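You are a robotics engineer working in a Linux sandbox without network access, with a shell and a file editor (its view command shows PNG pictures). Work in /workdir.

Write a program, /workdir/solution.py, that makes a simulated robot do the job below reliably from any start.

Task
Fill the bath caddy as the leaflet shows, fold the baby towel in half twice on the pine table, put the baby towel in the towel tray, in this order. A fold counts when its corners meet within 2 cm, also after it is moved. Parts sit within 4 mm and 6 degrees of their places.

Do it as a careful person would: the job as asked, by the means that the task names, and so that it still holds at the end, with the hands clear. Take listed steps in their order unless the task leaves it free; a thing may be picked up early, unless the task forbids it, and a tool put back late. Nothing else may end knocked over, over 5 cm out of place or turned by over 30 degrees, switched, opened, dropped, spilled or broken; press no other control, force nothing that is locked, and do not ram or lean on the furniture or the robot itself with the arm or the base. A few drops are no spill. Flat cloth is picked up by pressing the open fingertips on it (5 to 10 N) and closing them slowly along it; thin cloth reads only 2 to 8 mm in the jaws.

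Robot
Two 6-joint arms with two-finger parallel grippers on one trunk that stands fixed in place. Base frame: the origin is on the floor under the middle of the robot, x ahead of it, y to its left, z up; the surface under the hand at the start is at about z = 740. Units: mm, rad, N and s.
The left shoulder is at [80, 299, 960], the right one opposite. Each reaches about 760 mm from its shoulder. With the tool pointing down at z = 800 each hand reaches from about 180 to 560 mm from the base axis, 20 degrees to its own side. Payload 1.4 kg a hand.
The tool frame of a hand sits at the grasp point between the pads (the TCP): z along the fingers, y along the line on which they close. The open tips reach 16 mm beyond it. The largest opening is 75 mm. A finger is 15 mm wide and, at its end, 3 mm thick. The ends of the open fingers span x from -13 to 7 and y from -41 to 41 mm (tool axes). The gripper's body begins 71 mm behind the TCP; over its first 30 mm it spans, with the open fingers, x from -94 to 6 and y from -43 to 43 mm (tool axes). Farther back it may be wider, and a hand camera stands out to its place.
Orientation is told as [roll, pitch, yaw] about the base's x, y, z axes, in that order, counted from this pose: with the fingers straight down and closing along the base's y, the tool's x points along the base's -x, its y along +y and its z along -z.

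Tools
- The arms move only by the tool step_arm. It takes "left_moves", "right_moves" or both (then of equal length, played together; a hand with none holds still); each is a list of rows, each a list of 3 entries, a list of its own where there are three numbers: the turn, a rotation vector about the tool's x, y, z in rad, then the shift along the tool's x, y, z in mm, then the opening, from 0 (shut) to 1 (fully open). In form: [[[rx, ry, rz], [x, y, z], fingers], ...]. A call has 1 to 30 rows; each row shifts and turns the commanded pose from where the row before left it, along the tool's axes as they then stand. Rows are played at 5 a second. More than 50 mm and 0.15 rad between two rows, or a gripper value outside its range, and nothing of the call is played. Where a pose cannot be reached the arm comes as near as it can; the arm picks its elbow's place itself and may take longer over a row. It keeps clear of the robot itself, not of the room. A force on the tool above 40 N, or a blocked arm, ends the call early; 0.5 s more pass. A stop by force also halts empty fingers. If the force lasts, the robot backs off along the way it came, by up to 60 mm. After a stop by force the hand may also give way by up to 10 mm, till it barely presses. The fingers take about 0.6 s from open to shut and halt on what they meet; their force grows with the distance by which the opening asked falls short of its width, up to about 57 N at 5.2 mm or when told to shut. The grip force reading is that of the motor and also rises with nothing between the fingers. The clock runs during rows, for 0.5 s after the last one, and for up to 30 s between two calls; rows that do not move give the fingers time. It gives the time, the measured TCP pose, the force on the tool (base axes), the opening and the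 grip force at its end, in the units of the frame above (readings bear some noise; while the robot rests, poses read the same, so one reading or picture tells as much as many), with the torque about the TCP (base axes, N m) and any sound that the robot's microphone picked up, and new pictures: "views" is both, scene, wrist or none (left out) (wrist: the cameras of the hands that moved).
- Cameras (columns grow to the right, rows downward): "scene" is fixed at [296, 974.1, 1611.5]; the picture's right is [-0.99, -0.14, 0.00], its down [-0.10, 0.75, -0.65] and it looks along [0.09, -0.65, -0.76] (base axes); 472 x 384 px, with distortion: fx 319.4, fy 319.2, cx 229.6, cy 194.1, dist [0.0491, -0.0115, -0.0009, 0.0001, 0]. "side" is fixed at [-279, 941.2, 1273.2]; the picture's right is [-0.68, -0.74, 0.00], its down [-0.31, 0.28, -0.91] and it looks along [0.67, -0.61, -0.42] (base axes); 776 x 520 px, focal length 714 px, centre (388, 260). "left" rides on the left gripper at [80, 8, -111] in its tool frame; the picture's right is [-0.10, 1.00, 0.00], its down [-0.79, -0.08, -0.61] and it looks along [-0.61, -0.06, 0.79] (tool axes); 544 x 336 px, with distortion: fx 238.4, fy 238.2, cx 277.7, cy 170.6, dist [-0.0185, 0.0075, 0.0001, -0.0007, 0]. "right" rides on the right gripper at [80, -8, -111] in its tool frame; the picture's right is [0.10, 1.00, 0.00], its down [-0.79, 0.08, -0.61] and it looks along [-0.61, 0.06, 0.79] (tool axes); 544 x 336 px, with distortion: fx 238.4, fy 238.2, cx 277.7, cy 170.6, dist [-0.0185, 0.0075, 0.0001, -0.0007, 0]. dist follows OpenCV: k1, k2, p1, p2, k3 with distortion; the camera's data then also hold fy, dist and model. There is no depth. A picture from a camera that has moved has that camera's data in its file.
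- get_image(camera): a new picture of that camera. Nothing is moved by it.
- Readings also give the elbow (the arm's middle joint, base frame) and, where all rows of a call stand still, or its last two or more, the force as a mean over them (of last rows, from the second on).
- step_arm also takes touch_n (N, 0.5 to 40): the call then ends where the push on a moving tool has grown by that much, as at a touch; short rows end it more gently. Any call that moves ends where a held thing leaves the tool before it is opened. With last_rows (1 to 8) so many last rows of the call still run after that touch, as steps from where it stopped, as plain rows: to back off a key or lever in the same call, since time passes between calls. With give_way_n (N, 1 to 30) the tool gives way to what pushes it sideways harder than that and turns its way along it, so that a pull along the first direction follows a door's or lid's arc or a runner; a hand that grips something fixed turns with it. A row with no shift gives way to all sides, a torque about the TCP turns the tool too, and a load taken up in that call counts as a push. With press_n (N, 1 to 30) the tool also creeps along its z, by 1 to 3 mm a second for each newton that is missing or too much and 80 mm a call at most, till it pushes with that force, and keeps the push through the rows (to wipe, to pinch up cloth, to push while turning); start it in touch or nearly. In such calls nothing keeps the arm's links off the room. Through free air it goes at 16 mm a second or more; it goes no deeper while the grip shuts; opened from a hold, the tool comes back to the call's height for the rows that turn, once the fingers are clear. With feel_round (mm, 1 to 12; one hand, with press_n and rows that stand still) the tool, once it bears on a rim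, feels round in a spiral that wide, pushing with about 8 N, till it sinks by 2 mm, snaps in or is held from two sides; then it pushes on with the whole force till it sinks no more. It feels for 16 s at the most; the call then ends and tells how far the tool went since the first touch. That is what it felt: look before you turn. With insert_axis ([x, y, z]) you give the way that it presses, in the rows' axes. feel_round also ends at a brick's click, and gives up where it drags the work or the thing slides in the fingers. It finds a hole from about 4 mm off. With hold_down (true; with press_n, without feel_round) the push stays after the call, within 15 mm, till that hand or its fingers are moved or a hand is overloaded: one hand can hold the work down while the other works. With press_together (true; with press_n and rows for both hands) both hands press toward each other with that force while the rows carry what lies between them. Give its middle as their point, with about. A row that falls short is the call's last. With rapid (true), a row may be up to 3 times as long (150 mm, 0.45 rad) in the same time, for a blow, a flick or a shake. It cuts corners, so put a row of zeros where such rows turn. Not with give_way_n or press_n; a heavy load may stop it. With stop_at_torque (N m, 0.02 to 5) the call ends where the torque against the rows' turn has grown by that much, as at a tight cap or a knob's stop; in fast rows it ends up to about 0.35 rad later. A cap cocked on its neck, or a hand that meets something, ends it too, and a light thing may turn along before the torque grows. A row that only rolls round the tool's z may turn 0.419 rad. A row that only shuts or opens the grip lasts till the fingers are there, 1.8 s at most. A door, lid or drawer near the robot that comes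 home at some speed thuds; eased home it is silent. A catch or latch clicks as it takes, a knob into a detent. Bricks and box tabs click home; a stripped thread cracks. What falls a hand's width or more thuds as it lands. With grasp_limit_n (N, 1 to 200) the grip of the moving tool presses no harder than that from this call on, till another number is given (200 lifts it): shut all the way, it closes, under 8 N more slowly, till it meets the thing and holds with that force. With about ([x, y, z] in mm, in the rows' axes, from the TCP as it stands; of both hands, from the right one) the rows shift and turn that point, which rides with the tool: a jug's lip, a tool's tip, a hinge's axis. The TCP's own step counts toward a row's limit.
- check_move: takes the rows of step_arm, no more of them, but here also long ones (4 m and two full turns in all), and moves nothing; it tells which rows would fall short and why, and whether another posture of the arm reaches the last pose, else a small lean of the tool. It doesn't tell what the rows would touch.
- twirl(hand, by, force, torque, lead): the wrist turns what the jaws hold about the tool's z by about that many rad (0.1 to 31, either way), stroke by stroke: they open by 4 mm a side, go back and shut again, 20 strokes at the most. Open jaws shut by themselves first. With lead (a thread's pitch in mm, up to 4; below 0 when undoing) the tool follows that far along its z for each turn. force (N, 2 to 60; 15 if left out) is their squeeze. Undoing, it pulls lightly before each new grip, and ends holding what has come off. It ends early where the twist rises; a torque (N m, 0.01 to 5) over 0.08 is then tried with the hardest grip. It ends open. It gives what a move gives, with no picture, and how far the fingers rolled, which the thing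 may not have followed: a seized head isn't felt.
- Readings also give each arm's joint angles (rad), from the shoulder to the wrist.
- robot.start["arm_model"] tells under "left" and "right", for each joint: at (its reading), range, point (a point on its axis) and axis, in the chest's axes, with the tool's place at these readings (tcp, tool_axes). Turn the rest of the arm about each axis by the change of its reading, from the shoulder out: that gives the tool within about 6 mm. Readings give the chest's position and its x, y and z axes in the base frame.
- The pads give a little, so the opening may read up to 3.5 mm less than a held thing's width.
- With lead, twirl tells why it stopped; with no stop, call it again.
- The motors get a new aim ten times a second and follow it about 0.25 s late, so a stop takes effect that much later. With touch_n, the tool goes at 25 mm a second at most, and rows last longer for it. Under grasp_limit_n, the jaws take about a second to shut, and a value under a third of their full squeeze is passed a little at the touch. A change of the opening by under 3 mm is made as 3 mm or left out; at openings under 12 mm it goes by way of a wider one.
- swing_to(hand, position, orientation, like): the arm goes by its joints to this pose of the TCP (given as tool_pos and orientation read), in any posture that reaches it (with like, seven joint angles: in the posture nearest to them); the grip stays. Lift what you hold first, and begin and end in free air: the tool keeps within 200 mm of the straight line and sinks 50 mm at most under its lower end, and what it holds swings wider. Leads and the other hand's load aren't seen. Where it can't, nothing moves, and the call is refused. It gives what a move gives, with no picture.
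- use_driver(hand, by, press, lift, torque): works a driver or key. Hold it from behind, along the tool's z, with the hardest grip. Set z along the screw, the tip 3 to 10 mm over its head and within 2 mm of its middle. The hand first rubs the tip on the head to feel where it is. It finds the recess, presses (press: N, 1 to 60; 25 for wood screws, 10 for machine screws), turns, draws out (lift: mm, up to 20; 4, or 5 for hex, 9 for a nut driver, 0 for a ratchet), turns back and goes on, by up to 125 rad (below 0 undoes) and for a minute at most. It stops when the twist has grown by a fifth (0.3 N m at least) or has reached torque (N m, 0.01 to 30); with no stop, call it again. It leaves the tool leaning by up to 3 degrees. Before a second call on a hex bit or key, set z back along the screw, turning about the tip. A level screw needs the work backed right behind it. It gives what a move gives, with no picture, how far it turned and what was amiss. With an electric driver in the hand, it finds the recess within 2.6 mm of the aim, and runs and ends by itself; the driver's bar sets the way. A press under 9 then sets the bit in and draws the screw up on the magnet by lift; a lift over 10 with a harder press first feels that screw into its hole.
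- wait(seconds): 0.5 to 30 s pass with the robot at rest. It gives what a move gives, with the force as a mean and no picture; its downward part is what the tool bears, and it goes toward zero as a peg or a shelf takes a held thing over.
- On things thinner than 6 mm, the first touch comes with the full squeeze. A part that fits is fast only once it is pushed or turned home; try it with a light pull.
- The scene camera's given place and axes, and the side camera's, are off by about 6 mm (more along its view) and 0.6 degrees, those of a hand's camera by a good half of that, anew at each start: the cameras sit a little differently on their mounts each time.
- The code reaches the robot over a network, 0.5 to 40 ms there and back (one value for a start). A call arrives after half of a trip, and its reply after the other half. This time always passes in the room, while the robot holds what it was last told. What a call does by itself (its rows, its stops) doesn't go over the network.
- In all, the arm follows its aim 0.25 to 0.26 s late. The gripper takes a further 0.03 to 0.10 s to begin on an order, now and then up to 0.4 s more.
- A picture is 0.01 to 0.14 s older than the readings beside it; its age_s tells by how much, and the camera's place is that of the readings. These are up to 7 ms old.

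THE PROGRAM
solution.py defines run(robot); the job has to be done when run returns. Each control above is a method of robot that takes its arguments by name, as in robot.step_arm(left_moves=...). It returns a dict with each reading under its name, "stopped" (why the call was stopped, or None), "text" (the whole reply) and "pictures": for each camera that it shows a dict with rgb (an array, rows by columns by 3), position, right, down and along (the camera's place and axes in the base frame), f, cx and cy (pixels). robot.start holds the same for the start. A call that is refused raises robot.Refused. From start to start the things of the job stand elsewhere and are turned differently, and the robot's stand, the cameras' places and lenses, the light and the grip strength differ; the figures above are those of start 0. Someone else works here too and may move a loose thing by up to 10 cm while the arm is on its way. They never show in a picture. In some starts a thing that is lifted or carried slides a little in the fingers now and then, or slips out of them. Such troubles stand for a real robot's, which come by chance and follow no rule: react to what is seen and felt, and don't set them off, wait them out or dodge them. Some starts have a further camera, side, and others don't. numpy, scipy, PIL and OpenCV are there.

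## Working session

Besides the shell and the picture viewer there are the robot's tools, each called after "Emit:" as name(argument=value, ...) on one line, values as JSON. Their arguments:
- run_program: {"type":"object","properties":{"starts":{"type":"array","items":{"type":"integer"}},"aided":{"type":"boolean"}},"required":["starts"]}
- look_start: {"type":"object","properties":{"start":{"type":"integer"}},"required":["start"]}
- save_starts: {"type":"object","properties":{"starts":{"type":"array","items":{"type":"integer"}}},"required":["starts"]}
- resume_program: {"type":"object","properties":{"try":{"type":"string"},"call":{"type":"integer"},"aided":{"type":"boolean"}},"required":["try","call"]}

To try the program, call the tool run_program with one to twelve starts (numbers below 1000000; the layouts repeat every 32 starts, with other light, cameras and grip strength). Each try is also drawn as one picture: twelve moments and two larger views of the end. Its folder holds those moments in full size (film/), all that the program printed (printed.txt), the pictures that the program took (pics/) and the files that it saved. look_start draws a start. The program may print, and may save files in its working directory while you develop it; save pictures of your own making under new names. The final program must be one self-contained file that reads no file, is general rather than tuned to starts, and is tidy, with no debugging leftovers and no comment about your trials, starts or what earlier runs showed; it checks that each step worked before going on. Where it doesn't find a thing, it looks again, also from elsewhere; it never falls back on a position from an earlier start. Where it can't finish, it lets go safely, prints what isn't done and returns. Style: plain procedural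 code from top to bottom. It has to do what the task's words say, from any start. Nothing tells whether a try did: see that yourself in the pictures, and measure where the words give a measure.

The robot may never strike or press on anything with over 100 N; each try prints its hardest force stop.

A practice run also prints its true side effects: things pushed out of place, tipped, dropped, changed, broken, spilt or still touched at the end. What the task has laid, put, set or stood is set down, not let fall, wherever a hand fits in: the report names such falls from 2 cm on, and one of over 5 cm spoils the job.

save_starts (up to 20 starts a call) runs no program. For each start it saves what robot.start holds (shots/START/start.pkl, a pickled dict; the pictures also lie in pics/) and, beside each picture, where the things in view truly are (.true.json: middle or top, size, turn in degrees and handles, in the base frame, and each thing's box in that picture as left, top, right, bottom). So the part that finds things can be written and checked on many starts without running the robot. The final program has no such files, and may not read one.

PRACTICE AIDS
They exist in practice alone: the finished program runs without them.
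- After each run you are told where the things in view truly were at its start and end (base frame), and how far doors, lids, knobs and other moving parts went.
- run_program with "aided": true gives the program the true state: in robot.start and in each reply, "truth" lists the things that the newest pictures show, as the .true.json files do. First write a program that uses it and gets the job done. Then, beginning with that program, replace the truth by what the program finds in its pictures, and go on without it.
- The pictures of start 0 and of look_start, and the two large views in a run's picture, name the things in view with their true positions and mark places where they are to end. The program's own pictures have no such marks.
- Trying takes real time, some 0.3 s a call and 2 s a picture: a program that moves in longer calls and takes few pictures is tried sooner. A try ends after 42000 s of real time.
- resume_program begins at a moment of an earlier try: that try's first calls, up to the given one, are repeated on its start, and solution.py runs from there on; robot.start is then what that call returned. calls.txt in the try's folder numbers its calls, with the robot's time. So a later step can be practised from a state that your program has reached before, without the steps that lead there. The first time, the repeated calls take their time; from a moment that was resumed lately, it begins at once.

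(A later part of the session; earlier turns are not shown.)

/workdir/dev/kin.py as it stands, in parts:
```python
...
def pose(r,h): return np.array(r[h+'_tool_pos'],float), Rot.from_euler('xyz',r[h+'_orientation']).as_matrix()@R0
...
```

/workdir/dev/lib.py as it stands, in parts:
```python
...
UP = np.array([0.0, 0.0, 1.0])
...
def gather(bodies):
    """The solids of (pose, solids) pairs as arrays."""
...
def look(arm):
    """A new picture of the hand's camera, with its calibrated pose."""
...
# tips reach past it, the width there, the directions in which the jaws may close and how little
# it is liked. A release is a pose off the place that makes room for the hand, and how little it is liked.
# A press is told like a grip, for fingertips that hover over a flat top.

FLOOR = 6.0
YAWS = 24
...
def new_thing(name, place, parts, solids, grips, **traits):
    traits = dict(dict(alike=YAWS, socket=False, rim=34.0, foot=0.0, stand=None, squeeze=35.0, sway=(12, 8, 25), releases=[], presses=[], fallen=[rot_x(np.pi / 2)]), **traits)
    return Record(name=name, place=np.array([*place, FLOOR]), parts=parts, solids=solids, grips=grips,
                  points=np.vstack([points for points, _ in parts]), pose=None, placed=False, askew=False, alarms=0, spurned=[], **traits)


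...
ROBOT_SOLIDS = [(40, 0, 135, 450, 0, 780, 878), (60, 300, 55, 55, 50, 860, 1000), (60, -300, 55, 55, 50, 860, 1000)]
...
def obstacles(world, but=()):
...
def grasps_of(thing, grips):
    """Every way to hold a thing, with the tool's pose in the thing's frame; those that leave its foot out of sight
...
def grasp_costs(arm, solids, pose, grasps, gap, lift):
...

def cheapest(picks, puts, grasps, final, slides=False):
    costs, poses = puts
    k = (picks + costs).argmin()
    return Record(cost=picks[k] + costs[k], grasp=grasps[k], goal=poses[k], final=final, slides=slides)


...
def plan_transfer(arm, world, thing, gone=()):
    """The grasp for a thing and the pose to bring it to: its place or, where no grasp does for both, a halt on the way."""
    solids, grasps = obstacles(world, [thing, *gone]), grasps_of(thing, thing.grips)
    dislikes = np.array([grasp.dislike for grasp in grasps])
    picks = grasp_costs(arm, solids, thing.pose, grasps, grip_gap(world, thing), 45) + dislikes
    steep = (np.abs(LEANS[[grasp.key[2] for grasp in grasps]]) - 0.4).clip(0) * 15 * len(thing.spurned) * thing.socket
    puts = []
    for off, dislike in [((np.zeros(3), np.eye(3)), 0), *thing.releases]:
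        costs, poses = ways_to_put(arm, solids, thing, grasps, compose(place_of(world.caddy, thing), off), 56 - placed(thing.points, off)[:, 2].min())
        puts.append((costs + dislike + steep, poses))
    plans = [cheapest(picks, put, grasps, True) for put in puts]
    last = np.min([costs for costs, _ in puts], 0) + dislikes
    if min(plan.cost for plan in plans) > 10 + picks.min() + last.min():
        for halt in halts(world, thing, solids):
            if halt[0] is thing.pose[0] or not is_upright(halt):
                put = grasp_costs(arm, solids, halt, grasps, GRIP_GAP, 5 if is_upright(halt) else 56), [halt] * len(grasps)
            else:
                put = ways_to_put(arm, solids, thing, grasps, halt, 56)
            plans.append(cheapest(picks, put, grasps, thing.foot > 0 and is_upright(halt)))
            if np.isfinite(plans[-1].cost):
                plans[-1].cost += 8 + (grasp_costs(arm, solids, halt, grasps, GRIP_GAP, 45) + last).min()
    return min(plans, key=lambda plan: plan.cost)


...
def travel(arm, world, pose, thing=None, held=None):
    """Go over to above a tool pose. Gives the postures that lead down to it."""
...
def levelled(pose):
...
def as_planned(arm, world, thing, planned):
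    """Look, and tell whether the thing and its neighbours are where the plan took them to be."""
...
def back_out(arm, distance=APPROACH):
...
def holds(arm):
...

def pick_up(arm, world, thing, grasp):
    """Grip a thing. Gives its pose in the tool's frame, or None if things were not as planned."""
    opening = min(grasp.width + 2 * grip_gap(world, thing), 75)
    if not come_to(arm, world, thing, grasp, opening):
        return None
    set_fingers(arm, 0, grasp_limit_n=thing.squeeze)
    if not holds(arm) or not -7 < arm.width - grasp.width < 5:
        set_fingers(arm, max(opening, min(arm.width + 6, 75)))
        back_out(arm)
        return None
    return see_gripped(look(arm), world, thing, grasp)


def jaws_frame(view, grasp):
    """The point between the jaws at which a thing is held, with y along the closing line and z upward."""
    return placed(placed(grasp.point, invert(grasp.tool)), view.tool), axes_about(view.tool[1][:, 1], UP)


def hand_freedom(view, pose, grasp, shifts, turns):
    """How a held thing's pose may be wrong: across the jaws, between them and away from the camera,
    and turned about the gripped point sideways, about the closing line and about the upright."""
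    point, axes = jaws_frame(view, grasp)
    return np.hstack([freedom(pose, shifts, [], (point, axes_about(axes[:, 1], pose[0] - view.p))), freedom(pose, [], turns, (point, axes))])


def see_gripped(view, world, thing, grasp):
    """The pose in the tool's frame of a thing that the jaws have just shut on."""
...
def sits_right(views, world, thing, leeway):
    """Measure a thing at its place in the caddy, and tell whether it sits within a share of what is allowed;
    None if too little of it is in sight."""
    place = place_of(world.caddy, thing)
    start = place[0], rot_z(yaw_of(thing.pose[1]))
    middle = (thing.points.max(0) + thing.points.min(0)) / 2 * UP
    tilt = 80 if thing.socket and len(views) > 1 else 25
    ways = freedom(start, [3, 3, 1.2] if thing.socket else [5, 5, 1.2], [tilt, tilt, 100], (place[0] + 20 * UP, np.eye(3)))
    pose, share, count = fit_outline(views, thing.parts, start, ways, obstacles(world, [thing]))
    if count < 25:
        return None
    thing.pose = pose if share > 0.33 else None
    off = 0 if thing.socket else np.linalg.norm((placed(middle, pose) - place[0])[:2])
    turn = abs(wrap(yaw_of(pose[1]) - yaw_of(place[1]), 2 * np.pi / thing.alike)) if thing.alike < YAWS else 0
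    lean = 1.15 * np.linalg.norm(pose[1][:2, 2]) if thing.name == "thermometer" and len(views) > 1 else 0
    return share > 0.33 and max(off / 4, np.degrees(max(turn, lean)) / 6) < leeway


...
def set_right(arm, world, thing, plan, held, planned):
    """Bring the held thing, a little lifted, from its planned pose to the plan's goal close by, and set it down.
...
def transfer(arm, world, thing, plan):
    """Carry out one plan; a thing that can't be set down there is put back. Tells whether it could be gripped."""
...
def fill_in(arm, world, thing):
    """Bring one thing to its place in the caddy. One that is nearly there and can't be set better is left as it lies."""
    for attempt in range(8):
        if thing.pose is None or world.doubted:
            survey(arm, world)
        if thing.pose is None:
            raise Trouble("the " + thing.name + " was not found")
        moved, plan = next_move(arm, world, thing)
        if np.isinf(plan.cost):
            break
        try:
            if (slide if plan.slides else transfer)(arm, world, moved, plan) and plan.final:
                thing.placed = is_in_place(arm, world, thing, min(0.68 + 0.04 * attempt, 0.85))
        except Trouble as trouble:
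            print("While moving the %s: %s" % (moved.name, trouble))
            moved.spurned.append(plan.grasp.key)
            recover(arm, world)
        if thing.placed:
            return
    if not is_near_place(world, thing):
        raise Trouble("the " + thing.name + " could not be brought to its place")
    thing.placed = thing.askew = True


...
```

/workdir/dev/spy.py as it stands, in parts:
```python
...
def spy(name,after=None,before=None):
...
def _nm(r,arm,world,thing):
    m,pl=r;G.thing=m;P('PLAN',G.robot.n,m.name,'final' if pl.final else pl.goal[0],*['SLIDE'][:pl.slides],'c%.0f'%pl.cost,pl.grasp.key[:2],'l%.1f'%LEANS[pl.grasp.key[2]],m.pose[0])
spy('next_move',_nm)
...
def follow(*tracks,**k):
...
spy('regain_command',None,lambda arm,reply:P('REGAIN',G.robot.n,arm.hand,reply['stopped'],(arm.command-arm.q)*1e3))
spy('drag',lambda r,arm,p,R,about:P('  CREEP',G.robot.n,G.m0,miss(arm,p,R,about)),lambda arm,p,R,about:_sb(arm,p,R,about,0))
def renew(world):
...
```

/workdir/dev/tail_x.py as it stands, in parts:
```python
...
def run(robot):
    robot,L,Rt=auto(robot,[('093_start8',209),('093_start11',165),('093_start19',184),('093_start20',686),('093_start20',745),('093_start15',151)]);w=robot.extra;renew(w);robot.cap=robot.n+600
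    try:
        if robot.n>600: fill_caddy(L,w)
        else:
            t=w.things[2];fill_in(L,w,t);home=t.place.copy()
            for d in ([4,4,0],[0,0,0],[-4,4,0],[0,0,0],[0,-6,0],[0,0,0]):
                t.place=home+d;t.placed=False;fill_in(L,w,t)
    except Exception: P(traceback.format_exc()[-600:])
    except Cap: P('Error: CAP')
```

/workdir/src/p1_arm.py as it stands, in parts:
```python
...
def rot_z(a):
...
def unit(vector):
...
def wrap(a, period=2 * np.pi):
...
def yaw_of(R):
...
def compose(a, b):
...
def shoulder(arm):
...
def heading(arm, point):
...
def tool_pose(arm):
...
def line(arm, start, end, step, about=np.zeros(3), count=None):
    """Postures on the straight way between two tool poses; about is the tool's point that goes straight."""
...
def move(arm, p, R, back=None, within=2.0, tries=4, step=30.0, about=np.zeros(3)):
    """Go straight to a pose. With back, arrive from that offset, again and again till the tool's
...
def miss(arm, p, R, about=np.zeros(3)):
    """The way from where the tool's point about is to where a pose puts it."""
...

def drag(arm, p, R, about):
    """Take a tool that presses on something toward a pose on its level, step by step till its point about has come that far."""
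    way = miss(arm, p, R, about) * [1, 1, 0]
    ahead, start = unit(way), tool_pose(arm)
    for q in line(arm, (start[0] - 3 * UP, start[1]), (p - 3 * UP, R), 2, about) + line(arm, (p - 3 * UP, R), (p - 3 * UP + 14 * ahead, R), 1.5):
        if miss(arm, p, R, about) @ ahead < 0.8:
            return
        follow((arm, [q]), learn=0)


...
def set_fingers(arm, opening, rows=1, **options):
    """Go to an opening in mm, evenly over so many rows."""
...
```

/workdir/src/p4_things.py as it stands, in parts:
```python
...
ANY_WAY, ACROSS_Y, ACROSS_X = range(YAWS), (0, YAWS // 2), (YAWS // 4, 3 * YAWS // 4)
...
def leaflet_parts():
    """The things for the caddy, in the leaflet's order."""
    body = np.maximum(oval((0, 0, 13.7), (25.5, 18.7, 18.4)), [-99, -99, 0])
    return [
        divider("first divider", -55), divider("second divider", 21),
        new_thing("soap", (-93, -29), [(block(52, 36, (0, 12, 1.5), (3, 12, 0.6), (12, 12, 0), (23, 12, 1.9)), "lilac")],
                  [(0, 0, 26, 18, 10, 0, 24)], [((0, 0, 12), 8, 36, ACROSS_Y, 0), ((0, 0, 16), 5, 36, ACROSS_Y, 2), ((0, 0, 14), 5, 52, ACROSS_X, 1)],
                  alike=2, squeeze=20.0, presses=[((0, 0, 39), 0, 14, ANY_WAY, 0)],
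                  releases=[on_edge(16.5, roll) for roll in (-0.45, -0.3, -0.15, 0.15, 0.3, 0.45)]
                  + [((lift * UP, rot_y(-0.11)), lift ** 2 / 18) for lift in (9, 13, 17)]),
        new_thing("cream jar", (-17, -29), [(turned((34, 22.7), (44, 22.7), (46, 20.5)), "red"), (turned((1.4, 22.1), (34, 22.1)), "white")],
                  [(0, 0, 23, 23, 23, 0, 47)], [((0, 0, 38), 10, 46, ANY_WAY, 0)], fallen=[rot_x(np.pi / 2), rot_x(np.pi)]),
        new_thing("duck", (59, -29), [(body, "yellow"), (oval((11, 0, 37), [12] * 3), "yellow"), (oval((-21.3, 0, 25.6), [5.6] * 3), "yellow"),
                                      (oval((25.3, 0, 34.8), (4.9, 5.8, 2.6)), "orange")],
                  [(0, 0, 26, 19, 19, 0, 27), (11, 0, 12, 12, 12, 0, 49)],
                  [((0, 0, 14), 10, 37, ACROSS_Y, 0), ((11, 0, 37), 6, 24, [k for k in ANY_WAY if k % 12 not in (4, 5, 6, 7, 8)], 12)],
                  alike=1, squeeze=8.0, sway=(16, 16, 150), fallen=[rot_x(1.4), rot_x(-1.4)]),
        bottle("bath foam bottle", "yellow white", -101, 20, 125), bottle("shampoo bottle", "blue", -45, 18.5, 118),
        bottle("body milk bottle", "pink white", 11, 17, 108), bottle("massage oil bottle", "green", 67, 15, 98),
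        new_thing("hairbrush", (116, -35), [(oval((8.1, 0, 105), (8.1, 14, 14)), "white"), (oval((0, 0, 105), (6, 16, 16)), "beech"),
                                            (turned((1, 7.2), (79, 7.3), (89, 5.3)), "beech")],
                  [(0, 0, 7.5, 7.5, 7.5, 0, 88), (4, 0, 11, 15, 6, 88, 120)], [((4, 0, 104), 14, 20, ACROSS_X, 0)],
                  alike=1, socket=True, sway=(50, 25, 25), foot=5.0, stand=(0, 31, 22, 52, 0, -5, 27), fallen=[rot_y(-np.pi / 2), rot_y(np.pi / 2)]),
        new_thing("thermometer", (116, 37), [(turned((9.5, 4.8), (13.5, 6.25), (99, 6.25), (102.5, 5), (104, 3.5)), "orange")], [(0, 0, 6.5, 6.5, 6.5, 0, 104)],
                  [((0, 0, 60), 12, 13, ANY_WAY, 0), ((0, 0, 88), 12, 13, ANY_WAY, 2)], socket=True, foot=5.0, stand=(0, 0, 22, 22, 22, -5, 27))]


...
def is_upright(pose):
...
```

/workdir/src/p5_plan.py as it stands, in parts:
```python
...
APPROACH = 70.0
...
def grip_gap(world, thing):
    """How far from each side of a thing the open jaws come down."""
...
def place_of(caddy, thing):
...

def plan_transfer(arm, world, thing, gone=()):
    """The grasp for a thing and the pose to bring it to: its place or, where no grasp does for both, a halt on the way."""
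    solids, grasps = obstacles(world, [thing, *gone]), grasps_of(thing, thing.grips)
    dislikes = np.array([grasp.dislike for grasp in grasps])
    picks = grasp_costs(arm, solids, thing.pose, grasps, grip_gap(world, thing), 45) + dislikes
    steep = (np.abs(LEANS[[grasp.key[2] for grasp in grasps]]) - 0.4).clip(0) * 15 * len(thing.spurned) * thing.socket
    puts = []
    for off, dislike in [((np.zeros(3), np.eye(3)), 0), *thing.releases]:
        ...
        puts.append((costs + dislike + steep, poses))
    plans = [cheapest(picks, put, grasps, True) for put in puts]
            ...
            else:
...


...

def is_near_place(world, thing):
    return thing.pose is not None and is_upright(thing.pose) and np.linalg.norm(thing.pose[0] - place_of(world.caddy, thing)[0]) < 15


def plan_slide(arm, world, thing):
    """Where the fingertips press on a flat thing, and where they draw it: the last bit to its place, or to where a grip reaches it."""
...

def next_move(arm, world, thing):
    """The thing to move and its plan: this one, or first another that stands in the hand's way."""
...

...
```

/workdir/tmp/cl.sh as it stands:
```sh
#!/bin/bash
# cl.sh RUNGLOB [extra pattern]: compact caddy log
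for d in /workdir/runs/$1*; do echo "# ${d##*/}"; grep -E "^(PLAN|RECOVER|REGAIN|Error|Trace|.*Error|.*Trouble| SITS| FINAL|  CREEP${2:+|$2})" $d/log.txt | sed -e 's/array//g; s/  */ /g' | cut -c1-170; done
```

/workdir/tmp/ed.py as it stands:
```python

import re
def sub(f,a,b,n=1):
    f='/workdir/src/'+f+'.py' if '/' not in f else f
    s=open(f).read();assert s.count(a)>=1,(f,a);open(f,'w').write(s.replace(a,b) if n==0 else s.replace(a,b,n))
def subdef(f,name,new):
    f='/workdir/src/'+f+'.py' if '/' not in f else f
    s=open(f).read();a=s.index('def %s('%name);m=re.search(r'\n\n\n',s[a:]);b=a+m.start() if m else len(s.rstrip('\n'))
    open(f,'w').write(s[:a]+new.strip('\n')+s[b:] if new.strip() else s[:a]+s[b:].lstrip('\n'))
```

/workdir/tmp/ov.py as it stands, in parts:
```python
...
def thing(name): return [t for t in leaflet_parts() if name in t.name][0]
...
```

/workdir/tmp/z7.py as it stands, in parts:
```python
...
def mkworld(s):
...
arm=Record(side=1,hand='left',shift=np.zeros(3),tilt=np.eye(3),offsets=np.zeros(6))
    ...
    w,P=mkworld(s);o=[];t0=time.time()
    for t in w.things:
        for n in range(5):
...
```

```bash
cd /workdir && tmp/cl.sh 110 '  SINK'
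```

```text
# 110_start8
PLAN 210 soap [434.6 399.1 742.2] c18 (0, 0) l0.0 [434.6 399.1 742.2]
 SINK 230 h 0.2 miss [ 0.3 -0.8 -0.4] at [0.4 0.3] end [0.4 0.3]
PLAN 232 soap final c11 (1, 0) l0.6 [435.3 395.6 740.6]
 SINK 262 h 46.4 miss [-0.2 -1.4 -2.8] at [-1.3 -0.2] end [0.4 0.3]
 SINK 279 h 9.3 miss [0.1 1.2 1.5] at [-0.9 -0.9] end [ 1.9 -0.3]
 SINK 296 h 17.4 miss [-1.2 0.8 -2.6] at [-2. -2.4] end [-1.1 -2.1]
 SINK 308 h 39.3 miss [-1.4 1. 0.3] at [ 0.5 -0.7] end [ 2. -0.3]
 SINK 315 h 45.2 miss [-0.2 1.4 0.9] at [ 0. -1.1] end [ 0.4 -1.1]
 SINK 324 h 41.3 miss [0.1 0.7 2.1] at [-0.4 -0.7] end [1.3 0. ]
 SINK 344 h 2.7 miss [-1.7 -0.2 -1.8] at [ 2.7 -0.3] end [ 2.8 -0.3]
RECOVER 346 soap it did not go into its place [407.9 383.1 828.9] [([442.0, 392.0, 752.0], 0, -163.0)]
PLAN 366 soap [415. 400. 740.] c19 (0, 0) l0.0 [442.5 390.7 741.2]
 SINK 391 h 2.8 miss [-0.7 0.6 1.4] at [-0.7 -0.1] end [-0.5 -0.1]
PLAN 393 soap final c13 (0, 0) l0.6 [414.5 399.9 740.8]
 SINK 436 h 2.3 miss [0.7 0.6 2.1] at [-0.7 -0.7] end [ 0.3 -0.1]
 FINAL 450 soap False s0.75 n150 (([ 5.1, -2.7, -0.4]), -177, 't2') TRUE off [ 6. -3.7 0.5] yaw 0 tilt 0
PLAN 450 soap final SLIDE c1 (0, 21) l0.7 [611.2 521.4 745.6]
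 SINK 468 h 16.4 miss [-0. -0.4 0.2] at [0.6 0.8] end [3.9 1.8]
 CREEP 477 [ 1.4 3. -0. ] [-2.6 1.4 0.1]
 FINAL 489 soap True s0.76 n149 (([ 2.7, 0.6, -0.5]), -177, 't2') TRUE off [ 3.6 -0.3 0.5] yaw 0 tilt 0
PLAN 489 soap final SLIDE c1 (0, 21) l0.7 [614.7 521.9 745.5]
 SINK 508 h 15.9 miss [-0.2 0.8 0.5] at [ 0.5 -0.8] end [3. 0.]
 CREEP 513 [ 0.7 -3.2 -0. ] [-1.5 -1.1 -1. ]
 FINAL 525 soap False s0.76 n148 (([-3.5, -0.3, -0.5]), -177, 't2') TRUE off [-2.7 -0.9 0.5] yaw 0 tilt 0
PLAN 525 soap final SLIDE c1 (0, 21) l0.7 [618.5 522.5 745.5]
 SINK 544 h 15.6 miss [0.2 0.4 0.8] at [1. 0.2] end [3.6 1.1]
 CREEP 553 [-3.2 -4.1 0. ] [0. 2.1 0.7]
 FINAL 565 soap False s0.69 n147 (([-3.2, 1.4, -0. ]), 180, 't2') TRUE off [-2.4 1.3 0.5] yaw 0 tilt 0
PLAN 565 soap final SLIDE c1 (0, 21) l0.7 [620.7 522.3 746. ]
 SINK 584 h 17.8 miss [0.8 1.6 1.4] at [ 1.1 -0.5] end [ 2.7 -0. ]
 CREEP 591 [-3.6 -2.9 0. ] [ 1.8 -0.4 0.9]
 FINAL 603 soap False s0.77 n147 (([-3.3, 2.4, -0.3]), -177, 't2') TRUE off [-2.4 1.3 0.5] yaw 1 tilt 0
PLAN 603 soap final SLIDE c1 (0, 21) l0.7 [621.9 520.9 745.7]
 SINK 625 h 17.2 miss [-1. 0.1 -1.7] at [ 1.2 -0.3] end [3.9 0.7]
 CREEP 635 [-5.8 -3.1 0. ] [-1. 0.8 1. ]
 FINAL 647 soap False s0.79 n147 (([-3.2, 3.1, -0.6]), -178, 't2') TRUE off [-2.4 1.3 0.5] yaw 0 tilt 0
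PLAN 647 soap final SLIDE c1 (0, 21) l0.7 [621.6 521.6 745.4]
 SINK 666 h 16.9 miss [ 0.3 -0.9 -0.6] at [0. 1.5] end [2.8 2.3]
 CREEP 674 [-6.4 -2.6 0. ] [1.5 1.8 0.7]
 FINAL 686 soap True s0.72 n147 (([-2.3, 1.8, -0.2]), -178, 't2') TRUE off [-1.1 0.7 0.5] yaw -1 tilt 0
PLAN 686 soap final SLIDE c1 (0, 21) l0.7 [620.8 521.7 745.8]
 SINK 705 h 16.8 miss [0.1 1.3 0.8] at [ 0.4 -0.9] end [ 2.9 -0.2]
 CREEP 712 [-7.1 2.9 0. ] [0.4 2.5 0.6]
 FINAL 724 soap False s0.84 n149 (([1.4, 3.5, 1.2]), 178, 't2') TRUE off [2.3 3.4 0.5] yaw -1 tilt 0
PLAN 724 soap final SLIDE c1 (0, 21) l0.7 [619.4 521.9 747.2]
 SINK 741 h 15.6 miss [0.8 0.4 0.6] at [1.7 0.4] end [2.9 0.7]
 CREEP 751 [-3.6 2.1 -0. ] [ 1. -0.7 0.3]
 FINAL 763 soap False s0.74 n148 (([-0.2, 3.4, -0.5]), -178, 't2') TRUE off [0.7 1.8 0.5] yaw -1 tilt 0
PLAN 763 soap final SLIDE c1 (0, 21) l0.7 [618.7 523.8 745.5]
 SINK 779 h 15.5 miss [0.6 1.2 0.2] at [ 1.7 -0.2] end [3.8 0.6]
 CREEP 785 [-5. 0.3 0. ] [-0.2 2.8 0.2]
 FINAL 797 soap True s0.72 n149 (([ 2. , 1.5, -0.2]), -179, 't1') TRUE off [3.3 0.6 0.5] yaw -2 tilt 0
PLAN 797 soap final SLIDE c1 (0, 21) l0.7 [616.7 522.3 745.8]
Error: CAP
```

```bash
cd /workdir/tmp && python3 - <<'E'
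from ed import *
subdef('p1_arm','drag','''def drag(arm, p, R, about):
    """Take a tool that presses on something toward a pose on its level, step by step till its point about has come that far."""
    ahead, down, (start, axes) = unit(miss(arm, p, R, about) * [1, 1, 0]), -7 * UP, tool_pose(arm)
    for q in line(arm, (start + down, axes), (p + down, R), 2, about) + line(arm, (p + down, R), (p + down + 14 * ahead, R), 1.5):
        if miss(arm, p, R, about) @ ahead < 0.8:
            return
        follow((arm, [q]), learn=0)''')
E
cd .. && sed -i 's/robot.n+600/robot.n+500/' dev/tail_x.py && dev/build.sh dev/common.py dev/spy.py dev/spyt.py dev/tail_x.py
```

```text
built; undefined: ['RESUME']
```

Emit:
resume_program(try="093_start19", call=184, aided=true)

```text
start 19: the program ran to its end; ended at 830 s after 422 calls; force stops 0; side effects: none; picture: runs/111_start19/film.png
truly, at the start (base frame, mm): bath caddy middle [559.0, 358.0, 760.0], turned -90.0 degrees; bath foam bottle middle [680.0, 443.0, 802.0], turned -100.0 degrees; shampoo bottle middle [680.0, 542.0, 799.0], turned 16.0 degrees; body milk bottle middle [313.0, 601.0, 794.0], turned -131.0 degrees; massage oil bottle middle [398.0, 331.0, 789.0], turned -97.0 degrees; caddy divider middle [434.0, 567.0, 769.0], turned -96.0 degrees; caddy divider middle [429.0, 516.0, 769.0], turned -96.0 degrees; baby soap middle [534.0, 633.0, 752.0], turned 151.0 degrees; cream jar middle [347.0, 451.0, 763.0], turned -85.0 degrees; little duck middle [551.0, 539.0, 764.0], turned 176.0 degrees; baby hairbrush middle [345.0, 252.0, 805.0], turned -110.0 degrees; bath thermometer middle [405.0, 233.0, 797.0], turned -110.0 degrees; baby towel middle [575.0, 58.0, 745.0], its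 own corners [[410.0, 192.0, 743.0], [403.0, -67.0, 743.0], [740.0, -54.0, 743.0], [748.0, 172.0, 743.0]], 95% lying open; pine table top [695.0, 200.0, 740.0], turned -90.0 degrees; towel tray top [543.0, -216.0, 744.0], turned -103.0 degrees; brush block middle [376.0, 244.0, 756.0], turned -110.0 degrees
truly, at the end (base frame, mm): bath caddy middle [559.0, 358.0, 760.0], turned -90.0 degrees; bath foam bottle middle [680.0, 443.0, 802.0], turned -100.0 degrees; shampoo bottle middle [680.0, 542.0, 799.0], turned 16.0 degrees; body milk bottle middle [313.0, 601.0, 794.0], turned -131.0 degrees; massage oil bottle middle [398.0, 331.0, 789.0], turned -97.0 degrees; caddy divider middle [529.0, 413.0, 769.0], turned -90.0 degrees; caddy divider middle [531.0, 337.0, 769.0], turned -90.0 degrees; baby soap middle [592.0, 612.0, 752.0], turned 153.0 degrees; cream jar middle [347.0, 451.0, 763.0], turned -85.0 degrees; little duck middle [551.0, 539.0, 764.0], turned 176.0 degrees; baby hairbrush middle [345.0, 252.0, 805.0], turned -110.0 degrees; bath thermometer middle [405.0, 233.0, 797.0], turned -110.0 degrees; baby towel middle [575.0, 58.0, 745.0], its own corners [[410.0, 192.0, 743.0], [403.0, -67.0, 743.0], [740.0, -54.0, 743.0], [748.0, 172.0, 743.0]], 95% lying open; pine table top [695.0, 200.0, 740.0], turned -90.0 degrees; towel tray top [543.0, -216.0, 744.0], turned -103.0 degrees; slotted block middle [431.0, 538.0, 750.0], turned -96.0 degrees
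```

```bash
cd /workdir && tmp/cl.sh 111
```

```text
# 111_start19
PLAN 185 soap [430. 670. 740.] c16 (2, 6) l0.7 [538.3 633.5 740.6]
PLAN 213 soap [513. 616.1 739.9] SLIDE c2 (0, 15) l0.8 [603. 616.1 739.9]
 CREEP 294 [-91.2 -1.1 0. ] [-0.3 4.8 11.3]
PLAN 296 soap [430. 670. 740.] c15 (2, 18) l0.6 [514.9 619.4 743.5]
PLAN 316 soap [507.4 612.5 740.1] SLIDE c2 (0, 17) l0.8 [597.4 612.5 740.1]
 CREEP 397 [-90.8 -1.3 0. ] [-0.7 0.3 10. ]
PLAN 399 soap [430. 670. 740.] c15 (2, 18) l0.5 [503.9 614.4 744.5]
PLAN 419 soap [508. 611.3 739.9] SLIDE c2 (0, 5) l0.8 [598. 611.3 739.9]
 CREEP 500 [-91.8 -0.9 0. ] [-0. 1.3 10.8]
PLAN 502 soap [430. 670. 740.] c15 (2, 6) l0.5 [505.4 615.2 744. ]
PLAN 522 soap [505.7 609.8 739.9] SLIDE c2 (0, 15) l0.8 [595.7 609.8 739.9]
 CREEP 604 [-91.3 -1.5 0. ] [-0.1 0.7 7.9]
Traceback (most recent call last):
<run_path>.Trouble: the soap could not be brought to its place
```

```bash
cd /workdir && cp -r src src_111
cd tmp && python3 - <<'E'
from ed import *
import shutil
shutil.copy('/workdir/src_107/p5_plan.py','/workdir/src/p5_plan.py');shutil.copy('/workdir/src_107/p4_things.py','/workdir/src/p4_things.py')
sub('p5_plan','def next_move(','''def is_near_place(world, thing):
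    return thing.pose is not None and is_upright(thing.pose) and np.linalg.norm(thing.pose[0] - place_of(world.caddy, thing)[0]) < 15


def next_move(''')
subdef('p1_arm','drag','');subdef('p6_caddy','slide','')
sub('p6_caddy','(slide if plan.slides else transfer)(','transfer(')
subdef('p6_caddy','come_to','')
subdef('p6_caddy','pick_up','''def pick_up(arm, world, thing, grasp):
    """Grip a thing. Gives its pose in the tool's frame, or None if things were not as planned.
    How a thing is turned at its place is known best from the pictures from above."""
    planned, opening = thing.pose, min(grasp.width + 2 * grip_gap(world, thing), 75)
    arm.grip = opening / 75
    p, R = compose(planned, grasp.tool)
    down = travel(arm, world, (p - APPROACH * R[:, 2], R))
    if len(down) > 1 and not as_planned(arm, world, thing, planned):
        return None
    follow((arm, down), rest=2)
    for back in (30, 0):
        if not as_planned(arm, world, thing, planned):
            back_out(arm, APPROACH - 30 if back == 0 else 1)
            return None
        if is_near_place(world, thing):
            thing.pose = thing.pose[0], levelled(planned)[1]
        p, R = compose(thing.pose, grasp.tool)
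        move(arm, p - back * R[:, 2], R, -14 * R[:, 2], within=3.0 if back else 1.8, step=15)
    set_fingers(arm, 0, grasp_limit_n=thing.squeeze)
    if not holds(arm) or not -7 < arm.width - grasp.width < 5:
        set_fingers(arm, max(opening, min(arm.width + 6, 75)))
        back_out(arm)
        return None
    return see_gripped(look(arm), world, thing, grasp)''')
sub('p4_things','''[(0, 0, 26, 18, 10, 0, 24)], [((0, 0, 12), 8, 36, ACROSS_Y, 0), ((0, 0, 16), 5, 36, ACROSS_Y, 2), ((0, 0, 14), 5, 52, ACROSS_X, 1)],''',
'''[(0, 0, 26, 18, 10, 0, 24)], [((0, 0, 12), 8, 36, ACROSS_Y, 0), ((0, 0, 16), 5, 36, ACROSS_Y, 2), ((0, 0, 14), 5, 52, ACROSS_X, 1),
                                                ((0, 0, 14), 6, 54, [k for k in ANY_WAY if k % 12 in (4, 5, 7, 8)], 3)],''')
sub('/workdir/dev/spy.py',"*['SLIDE'][:pl.slides],","")
s=open('/workdir/dev/spy.py').read();open('/workdir/dev/spy.py','w').write(''.join(l for l in s.splitlines(True) if not l.startswith("spy('drag'")))
E
cd .. && dev/build.sh dev/common.py dev/spy.py dev/spyt.py dev/tail_x.py && cd tmp && sed 's/for t in w.things:/for t in w.things[:3]:/' z7.py > z7s.py && (python3 z7s.py $(seq 0 15) > /tmp/o1 & python3 z7s.py $(seq 16 31) > /tmp/o2; wait; cat /tmp/o1 /tmp/o2)
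```

```text
built; undefined: ['RESUME']
2 2s soap 4 g1 l0.5
3 2s soap 3 g1 l0.0
4 1s soap 14 g1 l-0.1
7 4s soap 15 g1 l0.6
8 2s body >340,355 0 g0 l0.2|soap 9 g1 l0.6 +2 r0.15
11 5s soap>445,325 20 g3 l0.6|soap 7 g1 l0.3 +2 r-0.15
15 6s soap>280,535 18 g3 l0.6
19 1s soap 14 g0 l0.8 +9 r0.00
20 6s soap>445,550 13 g2 l0.7
22 5s soap>325,520 14 g2 l0.6
23 14s shamp>280,745 1 g0 l0.5|soap>445,550 13 g2 l0.7
25 2s soap 9 g0 l0.7 +9 r-0.00
27 2s soap 5 g1 l0.5
31 5s soap>550,625 19 g3 l0.7|soap 6 g1 l0.6
```

```bash
cd /workdir/tmp && cat > z9.py <<'E'
from z7 import *
for s in range(32):
    w,P=mkworld(s)
    for t in w.things[:3]: t.pose=place_of(w.caddy,t);t.placed=True
    t=w.things[2];g=grasps_of(t);o=[]
    for gap in (4,2.5):
        c=grasp_costs(arm,obstacles(w,w.things[2:]),t.pose,g,gap,20)+[x.dislike for x in g]
        o.append([ '%.0f'%min(ci for ci,x in zip(c,g) if x.key[0]==k) for k in range(4)])
    if min(map(float,o[0]))>9: print(s,'rel %.0f r %.0f'%(np.degrees(wrap(heading(arm,t.pose[0])-yaw_of(w.caddy[1])-np.pi/2)),np.linalg.norm((t.pose[0]-shoulder(arm))[:2])),o)
E
python3 z9.py
```

```text
8 rel 42 r 597 [['15', '13', 'inf', 'inf'], ['14', '13', 'inf', 'inf']]
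11 rel 15 r 536 [['10', '10', 'inf', 'inf'], ['9', '9', 'inf', 'inf']]
```

```bash
cd /workdir/tmp && python3 - <<'E'
from ed import *
sub('p5_plan','''    dislikes = np.array([grasp.dislike for grasp in grasps])
    picks =''','''    dislikes, place = np.array([grasp.dislike for grasp in grasps]), place_of(world.caddy, thing)
    if is_near_place(world, thing) and abs(turn_off(thing, place)) < 0.3:
        return cheapest(grasp_costs(arm, solids, thing.pose, grasps, grip_gap(world, thing), 20), (dislikes, [place] * len(grasps)), grasps, True)
    picks =''')
sub('p5_plan','compose(place_of(world.caddy, thing), off)','compose(place, off)')
subdef('p5_plan','is_near_place','')
sub('p5_plan','def cheapest(','''def is_near_place(world, thing):
    return thing.pose is not None and is_upright(thing.pose) and np.linalg.norm(thing.pose[0] - place_of(world.caddy, thing)[0]) < 15


def turn_off(thing, place):
    """How far a thing is turned from its place."""
    return wrap(yaw_of(thing.pose[1]) - yaw_of(place[1]), 2 * np.pi / thing.alike) * (thing.alike < YAWS)


def cheapest(''')
sub('p6_caddy','''    thing.pose = pose if share > 0.33 else None
    off =''','''    thing.pose = pose if share > 0.33 else None
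    if thing.pose is None:
        return False
    off =''')
sub('p6_caddy','''    turn = abs(wrap(yaw_of(pose[1]) - yaw_of(place[1]), 2 * np.pi / thing.alike)) if thing.alike < YAWS else 0
''','')
sub('p6_caddy','return share > 0.33 and max(off / 4, np.degrees(max(turn, lean)) / 6) < leeway','return max(off / 4, np.degrees(max(abs(turn_off(thing, place)), lean)) / 6) < leeway')
E
cd .. && dev/build.sh dev/common.py dev/spy.py dev/spyt.py dev/tail_x.py && cd tmp && cat > z9.py <<'E'
from z7 import *
rng=np.random.default_rng(0)
for s in map(int,sys.argv[1:]):
    w,P=mkworld(s);o=[]
    for t in w.things[:5]:
        for n in range(5):
            m,pl=next_move(arm,w,t);m.pose=pl.goal
            if pl.final:break
        pc=place_of(w.caddy,t)
        if not t.socket:
            cs=[]
            for k in range(6):
                t.pose=compose(pc,(5*rot_z(k*1.05)[:,0],rot_z(0.12*(k%3-1))));m,pl=next_move(arm,w,t);cs.append(pl.cost if m is t else -1)
            if max(cs)>22: o.append((t.name,np.round(cs).tolist()))
        t.pose=pc;t.placed=True
    if o: print(s,o,flush=True)
E
(python3 z9.py $(seq 0 15) > /tmp/o1 & python3 z9.py $(seq 16 31) > /tmp/o2; wait; cat /tmp/o1 /tmp/o2)
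```

```text
built; undefined: ['RESUME']
8 [('soap', [inf, inf, inf, 8.0, 10.0, inf])]
11 [('soap', [6.0, 19.0, inf, 5.0, 11.0, inf])]
```

```bash
cd /workdir/tmp && cat > z10.py <<'E'
from z7 import *
for s in (8,11):
    w,P=mkworld(s)
    for t in w.things[:3]:
        for n in range(5):
            m,pl=next_move(arm,w,t);m.pose=pl.goal
            if pl.final:break
        pc=t.pose=place_of(w.caddy,t);t.placed=True
    t.grips+=[((0,0,19),3,36,ACROSS_Y,0),((0,0,16),5,40,(1,11,13,23),0),((0,0,16),5,46,(2,10,14,22),0),((0,0,16),5,52,(3,9,15,21),0)]
    g=grasps_of(t)
    for k in range(6):
        t.pose=compose(pc,(5*rot_z(k*1.05)[:,0],rot_z(0.12*(k%3-1))));o=[]
        for S in (obstacles(w,[t]),gather([((np.zeros(3),np.eye(3)),ROBOT_SOLIDS)])):
            c=grasp_costs(arm,S,t.pose,g,4,20)+[x.dislike for x in g]
            o.append(' '.join('%.0f'%min(ci for ci,x in zip(c,g) if x.key[0]==j) for j in range(len(t.grips))))
        print(s,k,o)
E
python3 z10.py
```

```text
8 0 ['inf inf inf inf 12 inf inf inf', '1 3 2 4 1 1 1 1']
8 1 ['inf inf inf inf 12 inf inf inf', '1 3 2 4 1 1 1 1']
8 2 ['inf inf inf inf inf 12 inf inf', '3 5 2 4 3 1 1 1']
8 3 ['9 8 inf inf 5 10 15 inf', '1 3 2 4 1 1 1 1']
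8 4 ['12 10 inf inf 6 19 inf inf', '1 3 2 4 1 1 1 1']
8 5 ['inf inf inf inf inf inf inf inf', '2 4 2 4 2 1 1 1']
11 0 ['6 7 inf inf 5 8 inf inf', '2 4 1 3 2 1 0 0']
11 1 ['inf 19 inf inf 15 9 15 inf', '6 9 1 3 8 1 1 0']
11 2 ['inf inf inf inf inf 10 11 inf', 'inf inf 1 3 inf 2 1 0']
11 3 ['6 5 inf inf 3 5 6 15', '1 4 1 3 2 1 0 0']
11 4 ['13 11 inf inf 7 11 12 inf', '3 6 1 3 4 1 1 0']
11 5 ['inf inf inf inf inf 11 inf inf', 'inf inf 1 3 inf 1 1 0']
```

```bash
cd /workdir/tmp && python3 - <<'E'
from ed import *
sub('p5_plan','''< 0.3:
        return cheapest(''','''< 0.3:
        thing.pose = thing.pose[0], rot_z(-turn_off(thing, place) * thing.flat) @ thing.pose[1]
        return cheapest(''')
sub('p4_things','socket=False, rim','socket=False, flat=False, rim')
sub('p4_things','if k % 12 in (4, 5, 7, 8)], 3)],\n                  alike=2,','if k % 12 in (4, 5, 7, 8)], 4), ((0, 0, 19), 3, 36, ACROSS_Y, 12)],\n                  alike=2, flat=True,')
sub('p4_things','and how little it is liked.\n\nFLOOR','and how little it is liked.\n# A thing with a socket stands in a hole; a flat one is set square by the jaws.\n\nFLOOR')
sub('/workdir/dev/tail_x.py',"([4,4,0],[0,0,0],[-4,4,0],[0,0,0],[0,-6,0],[0,0,0])","([3,4,0],[0,0,0],[0,-5,0],[0,0,0])")
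E
cd .. && dev/build.sh dev/common.py dev/spy.py dev/spyt.py dev/tail_x.py
```

```text
built; undefined: ['RESUME']
```

Emit:
resume_program(try="093_start19", call=184, aided=true)

```text
start 19: the program ran to its end; ended at 1295 s after 502 calls; force stops 0; side effects: none; picture: runs/112_start19/film.png
truly, at the start (base frame, mm): bath caddy middle [559.0, 358.0, 760.0], turned -90.0 degrees; bath foam bottle middle [680.0, 443.0, 802.0], turned -100.0 degrees; shampoo bottle middle [680.0, 542.0, 799.0], turned 16.0 degrees; body milk bottle middle [313.0, 601.0, 794.0], turned -131.0 degrees; massage oil bottle middle [398.0, 331.0, 789.0], turned -97.0 degrees; caddy divider middle [434.0, 567.0, 769.0], turned -96.0 degrees; caddy divider middle [429.0, 516.0, 769.0], turned -96.0 degrees; baby soap middle [534.0, 633.0, 752.0], turned 151.0 degrees; cream jar middle [347.0, 451.0, 763.0], turned -85.0 degrees; little duck middle [551.0, 539.0, 764.0], turned 176.0 degrees; baby hairbrush middle [345.0, 252.0, 805.0], turned -110.0 degrees; bath thermometer middle [405.0, 233.0, 797.0], turned -110.0 degrees; baby towel middle [575.0, 58.0, 745.0], its own corners [[410.0, 192.0, 743.0], [403.0, -67.0, 743.0], [740.0, -54.0, 743.0], [748.0, 172.0, 743.0]], 95% lying open; pine table top [695.0, 200.0, 740.0], turned -90.0 degrees; towel tray top [543.0, -216.0, 744.0], turned -103.0 degrees; brush block middle [376.0, 244.0, 756.0], turned -110.0 degrees
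truly, at the end (base frame, mm): bath caddy middle [559.0, 358.0, 760.0], turned -90.0 degrees; bath foam bottle middle [680.0, 443.0, 802.0], turned -100.0 degrees; shampoo bottle middle [680.0, 542.0, 799.0], turned 16.0 degrees; body milk bottle middle [313.0, 601.0, 794.0], turned -131.0 degrees; massage oil bottle middle [398.0, 331.0, 789.0], turned -97.0 degrees; caddy divider middle [528.0, 414.0, 769.0], turned -90.0 degrees; caddy divider middle [530.0, 337.0, 769.0], turned -90.0 degrees; baby soap middle [527.0, 450.0, 758.0], turned -90.0 degrees; cream jar middle [347.0, 451.0, 763.0], turned -85.0 degrees; little duck middle [551.0, 539.0, 764.0], turned 176.0 degrees; baby hairbrush middle [345.0, 252.0, 805.0], turned -110.0 degrees; bath thermometer middle [405.0, 233.0, 797.0], turned -110.0 degrees; baby towel middle [575.0, 58.0, 745.0], its own corners [[410.0, 192.0, 743.0], [403.0, -67.0, 743.0], [740.0, -54.0, 743.0], [748.0, 172.0, 743.0]], 95% lying open; pine table top [695.0, 200.0, 740.0], turned -90.0 degrees; towel tray top [543.0, -216.0, 744.0], turned -103.0 degrees; slotted block middle [431.0, 538.0, 750.0], turned -96.0 degrees
```

Emit:
resume_program(try="093_start20", call=745, aided=true)

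```text
start 20: the program ran to its end; ended at 1314 s after 59 calls; force stops 0; side effects: none; picture: runs/113_start20/film.png
truly, at the start (base frame, mm): bath caddy middle [529.0, 210.0, 760.0], turned -75.0 degrees; bath foam bottle middle [444.0, 414.0, 802.0], turned 134.0 degrees; shampoo bottle middle [536.0, 462.0, 799.0], turned -142.0 degrees; body milk bottle middle [675.0, 499.0, 794.0], turned -14.0 degrees; massage oil bottle middle [287.0, 279.0, 789.0], turned 171.0 degrees; caddy divider middle [338.0, 492.0, 769.0], turned -91.0 degrees; caddy divider middle [336.0, 440.0, 769.0], turned -91.0 degrees; baby soap middle [563.0, 586.0, 752.0], turned 81.0 degrees; cream jar middle [352.0, 350.0, 763.0], turned 124.0 degrees; little duck middle [377.0, 270.0, 764.0], turned -147.0 degrees; baby hairbrush middle [293.0, 188.0, 805.0], turned -93.0 degrees; bath thermometer middle [355.0, 188.0, 797.0], turned -93.0 degrees; baby towel middle [475.0, -85.0, 745.0], its own corners [[309.0, 48.0, 743.0], [305.0, -212.0, 743.0], [641.0, -196.0, 743.0], [647.0, 30.0, 743.0]], 96% lying open; pine table top [645.0, 50.0, 740.0], turned -90.0 degrees; towel tray top [532.0, -398.0, 744.0], turned -62.0 degrees; slotted block middle [337.0, 466.0, 750.0], turned -91.0 degrees
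truly, at the end (base frame, mm): bath caddy middle [529.0, 210.0, 760.0], turned -75.0 degrees; bath foam bottle middle [543.0, 318.0, 808.0], turned 133.0 degrees; shampoo bottle middle [558.0, 263.0, 805.0], turned 148.0 degrees; body milk bottle middle [570.0, 208.0, 800.0], turned 1.0 degrees; massage oil bottle middle [585.0, 154.0, 795.0], turned -97.0 degrees; caddy divider middle [486.0, 256.0, 769.0], turned -75.0 degrees; caddy divider middle [506.0, 182.0, 769.0], turned -75.0 degrees; baby soap middle [478.0, 292.0, 758.0], turned -76.0 degrees; cream jar middle [498.0, 220.0, 769.0], turned 66.0 degrees; little duck middle [517.0, 143.0, 770.0], turned -72.0 degrees; baby hairbrush middle [525.0, 85.0, 806.0], turned -75.0 degrees; bath thermometer middle [604.0, 88.0, 791.0], turned -91.0 degrees; baby towel middle [475.0, -85.0, 745.0], its own corners [[309.0, 48.0, 743.0], [305.0, -212.0, 743.0], [641.0, -196.0, 743.0], [647.0, 30.0, 743.0]], 96% lying open; pine table top [645.0, 50.0, 740.0], turned -90.0 degrees; towel tray top [532.0, -398.0, 744.0], turned -62.0 degrees; slotted block middle [337.0, 467.0, 750.0], turned -92.0 degrees
```

```bash
cd /workdir && tmp/cl.sh 112 ' picked'; tmp/cl.sh 113 | grep -v 'FINAL.* True.*tilt 0'
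```

```text
# 112_start19
PLAN 185 soap [430. 670. 740.] c16 (2, 6) l0.7 [538.3 633.5 740.6]
 picked 195 False w 66.3 ['s0.15 n62'] None
PLAN 212 soap [430. 670. 740.] c25 (3, 16) l0.7 [605.8 618.1 740. ]
 picked 229 True w 52.0 ['s0.80 n80'] [1.4 0. 1.3]
PLAN 245 soap final c5 (0, 12) l0.5 [431.8 671.3 739.5]
 picked 261 True w 35.6 ['s0.81 n42'] [-0.2 -1.2 0.1]
 FINAL 324 soap False s0.81 n142 (([6.2, 2.4, 0.2]), 7, 't1') TRUE off [7. 2. 0.5] yaw 6 tilt 0
PLAN 324 soap final c11 (1, 12) l0.5 [537.3 447. 746.2]
 picked 337 True w 35.1 ['s0.00 n0'] [0. 0.4 0. ]
 FINAL 354 soap False s0.77 n154 (([ 2.4, -6.9, 0.8]), 4, 't0') TRUE off [ 3. -7. 0.5] yaw 3 tilt 0
PLAN 354 soap final c11 (1, 12) l0.4 [527.7 450.7 746.8]
 picked 370 True w 35.6 ['s0.00 n0'] [0. 0.3 0. ]
 FINAL 387 soap True s0.77 n150 (([0.1, 0.2, 0.9]), 2, 't1') TRUE off [-0. -1. 0.5] yaw 0 tilt 0
PLAN 387 soap final c7 (1, 12) l0.5 [534.8 452. 746.9]
 picked 400 True w 35.6 ['s0.00 n0'] [0. 0.3 0. ]
 FINAL 417 soap False s0.81 n150 (([-3.8, -5.4, 0.5]), 1, 't1') TRUE off [-4. -6. 0.5] yaw 0 tilt 0
PLAN 417 soap final c5 (1, 12) l0.5 [532.5 453.3 746.5]
 picked 432 True w 35.6 ['s0.00 n0'] [ 0. -0.6 0. ]
 FINAL 449 soap False s0.74 n150 (([-0.4, -4.2, 1.1]), 1, 't0') TRUE off [-0. -5. 0.5] yaw -2 tilt 0
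PLAN 449 soap final c6 (0, 12) l0.4 [534.1 450.2 747.1]
 picked 463 True w 35.6 ['s0.00 n0'] [0. 2.4 0. ]
 FINAL 483 soap False s0.71 n148 (([-10.6, -2.3, 0.5]), 1, 't0') TRUE off [-11. -3. 0.5] yaw 0 tilt 0
PLAN 483 soap final c8 (1, 12) l0.5 [534.9 460.5 746.5]
 picked 496 True w 35.6 ['s0.00 n0'] [ 0. -0.6 0. ]
 FINAL 516 soap True s0.74 n149 (([-1.7, -0.1, 0.7]), 1, 't0') TRUE off [-2. -1. 0.5] yaw 0 tilt 0
PLAN 516 soap final c11 (1, 12) l0.4 [537.7 450.7 746.7]
 picked 532 True w 35.6 ['s0.00 n0'] [ 0. -0.3 0. ]
 FINAL 550 soap False s0.76 n151 (([ 0.6, -5.6, 1. ]), 1, 't0') TRUE off [ 1. -6. 0.5] yaw 0 tilt 0
PLAN 550 soap final c9 (1, 12) l0.4 [528.4 452.4 747. ]
 picked 566 True w 35.6 ['s0.00 n0'] [ 0. -0.8 0. ]
 FINAL 586 soap True s0.82 n149 (([ 1. , -1.5, 0.9]), 3, 't0') TRUE off [ 1. -2. 0.5] yaw 1 tilt 0
PLAN 586 soap final c5 (0, 12) l0.4 [533. 451.3 746.9]
 picked 599 True w 35.6 ['s0.00 n0'] [ 0. -1. -0.]
 FINAL 619 soap True s0.78 n149 (([ 1. , -2.1, 0.9]), 2, 't0') TRUE off [ 1. -3. 0.5] yaw 0 tilt 0
PLAN 619 soap final c11 (1, 12) l0.4 [527.4 451.8 746.9]
 picked 632 True w 35.6 ['s0.00 n0'] [-0. -0.3 0. ]
 FINAL 652 soap False s0.78 n151 (([ 1.7, -3.9, 1. ]), 2, 't0') TRUE off [ 2. -5. 0.5] yaw 0 tilt 0
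PLAN 652 soap final c7 (1, 12) l0.4 [529.5 451. 747. ]
 picked 668 True w 35.6 ['s0.00 n0'] [-0. 1.5 0. ]
 FINAL 686 soap True s0.72 n149 (([ 0.9, -1.5, 1.1]), 2, 't0') TRUE off [ 1. -3. 0.5] yaw 0 tilt 0
# 113_start20
PLAN 746 thermometer final c3 (1, 0) l0.5 [597.6 108.6 745.9]
 SITS 763 thermometer False s0.19 n53 None TRUE off [21.3 3.9 -7. ] yaw 0 tilt 14
Traceback (most recent call last):
<run_path>.Trouble: the thermometer was not found
```

```bash
cd /workdir && head -12 runs/113_start20/log.txt | cut -c1-200; sed -n '746,764p' runs/113_start20/calls.txt | cut -c1-160; tail -62 runs/113_start20/calls.txt | head -22 | cut -c1-200; awk '/^PLAN 387/{p=1} /^PLAN 417/{p=0} p' runs/112_start19/log.txt | cut -c1-160;  ls runs/113_start20 | tr '\n' ' '
```

```text
resumed 1.7 ('093_start20', 745)
== thermometer mark 746
PLAN 746 thermometer final c3 (1, 0) l0.5 [597.6 108.6 745.9]
  refit 750 thermometer 0.75 s0.58 n51 e1,0,-1 t0/5
  move 751 [ 0.1  2.  -2.4]
  refit 753 thermometer 0.73 s0.67 n58 e-1,1,1 t1/5
 picked 758 True w 12.2 ['s0.69 n46'] [0.2 1.2 0. ]
 letgo 759 z 10.8 [13.9, -8.4, 1.0]
  caddy cs0.90 n36 (array([ 1.3, -1. ,  0.6]), array([-2. , -5.6,  0.5]))
 SITS 763 thermometer False s0.19 n53 None TRUE off [21.3  3.9 -7. ] yaw 0 tilt 14
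survey 804 [('therm', 'None')] [680. 210. 740.]
Traceback (most recent call last):
746 1227.0 s get_image
747 1233.5 s step_arm
748 1234.6 s step_arm
749 1235.6 s wait
750 1235.6 s get_image
751 1238.6 s step_arm
752 1239.6 s wait
753 1239.6 s get_image
754 1242.6 s step_arm
755 1245.3 s step_arm
756 1247.0 s step_arm
757 1248.0 s wait
758 1248.0 s get_image
759 1249.9 s step_arm
760 1251.0 s step_arm
761 1252.5 s step_arm
762 1253.5 s wait
763 1253.5 s get_image
764 1258.3 s step_arm
743 1226.0 s step_arm
744 1227.0 s wait
745 1227.0 s get_image
746 1227.0 s get_image
747 1233.5 s step_arm
748 1234.6 s step_arm
749 1235.6 s wait
750 1235.6 s get_image
751 1238.6 s step_arm
752 1239.6 s wait
753 1239.6 s get_image
754 1242.6 s step_arm
755 1245.3 s step_arm
756 1247.0 s step_arm
757 1248.0 s wait
758 1248.0 s get_image
759 1249.9 s step_arm
760 1251.0 s step_arm
761 1252.5 s step_arm
762 1253.5 s wait
763 1253.5 s get_image
764 1258.3 s step_arm
PLAN 387 soap final c7 (1, 12) l0.5 [534.8 452.  746.9]
  refit 390 soap 0.91 s0.91 n40 e-9,5,-1 y0 t0/0
  refit 393 soap 0.94 s0.89 n30 e-8,3,2 y-3 t0/0
  refit 396 soap inf s0.00 n0 e-8,3,2 y-3 t0/0
  move 397 [-0.3  0.7 -2. ]
 picked 400 True w 35.6 ['s0.00 n0'] [0.  0.3 0. ]
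  SINK 405 h 0.5 miss [-1.  -0.4 -0.7] at [1.5 0.8] end [1.5 0.8]
 letgo 405 z 4.6 [-0.9, -0.9, 3.6]
  caddy cs1.00 n176 (array([-2. , -0.2, -0.3]), array([ 2.4,  1.8, -3.3]))
  caddy cs1.00 n63 (array([1.2, 0.7, 1. ]), array([-0.3,  1.4,  3.3]))
 FINAL 417 soap False s0.81 n150 (array([-3.8, -5.4,  0.5]), 1, 't1') TRUE off [-4.  -6.   0.5] yaw 0 tilt 0
calls.txt film film.png land.txt log.txt pics printed.txt solution.py state746.pkl v750.pkl v753.pkl v758.pkl v763.pkl v767.pkl v771.pkl v775.pkl v779.pkl v783.pkl v787.pkl v791.pkl v795.pkl v799.pkl v803.pkl 
```

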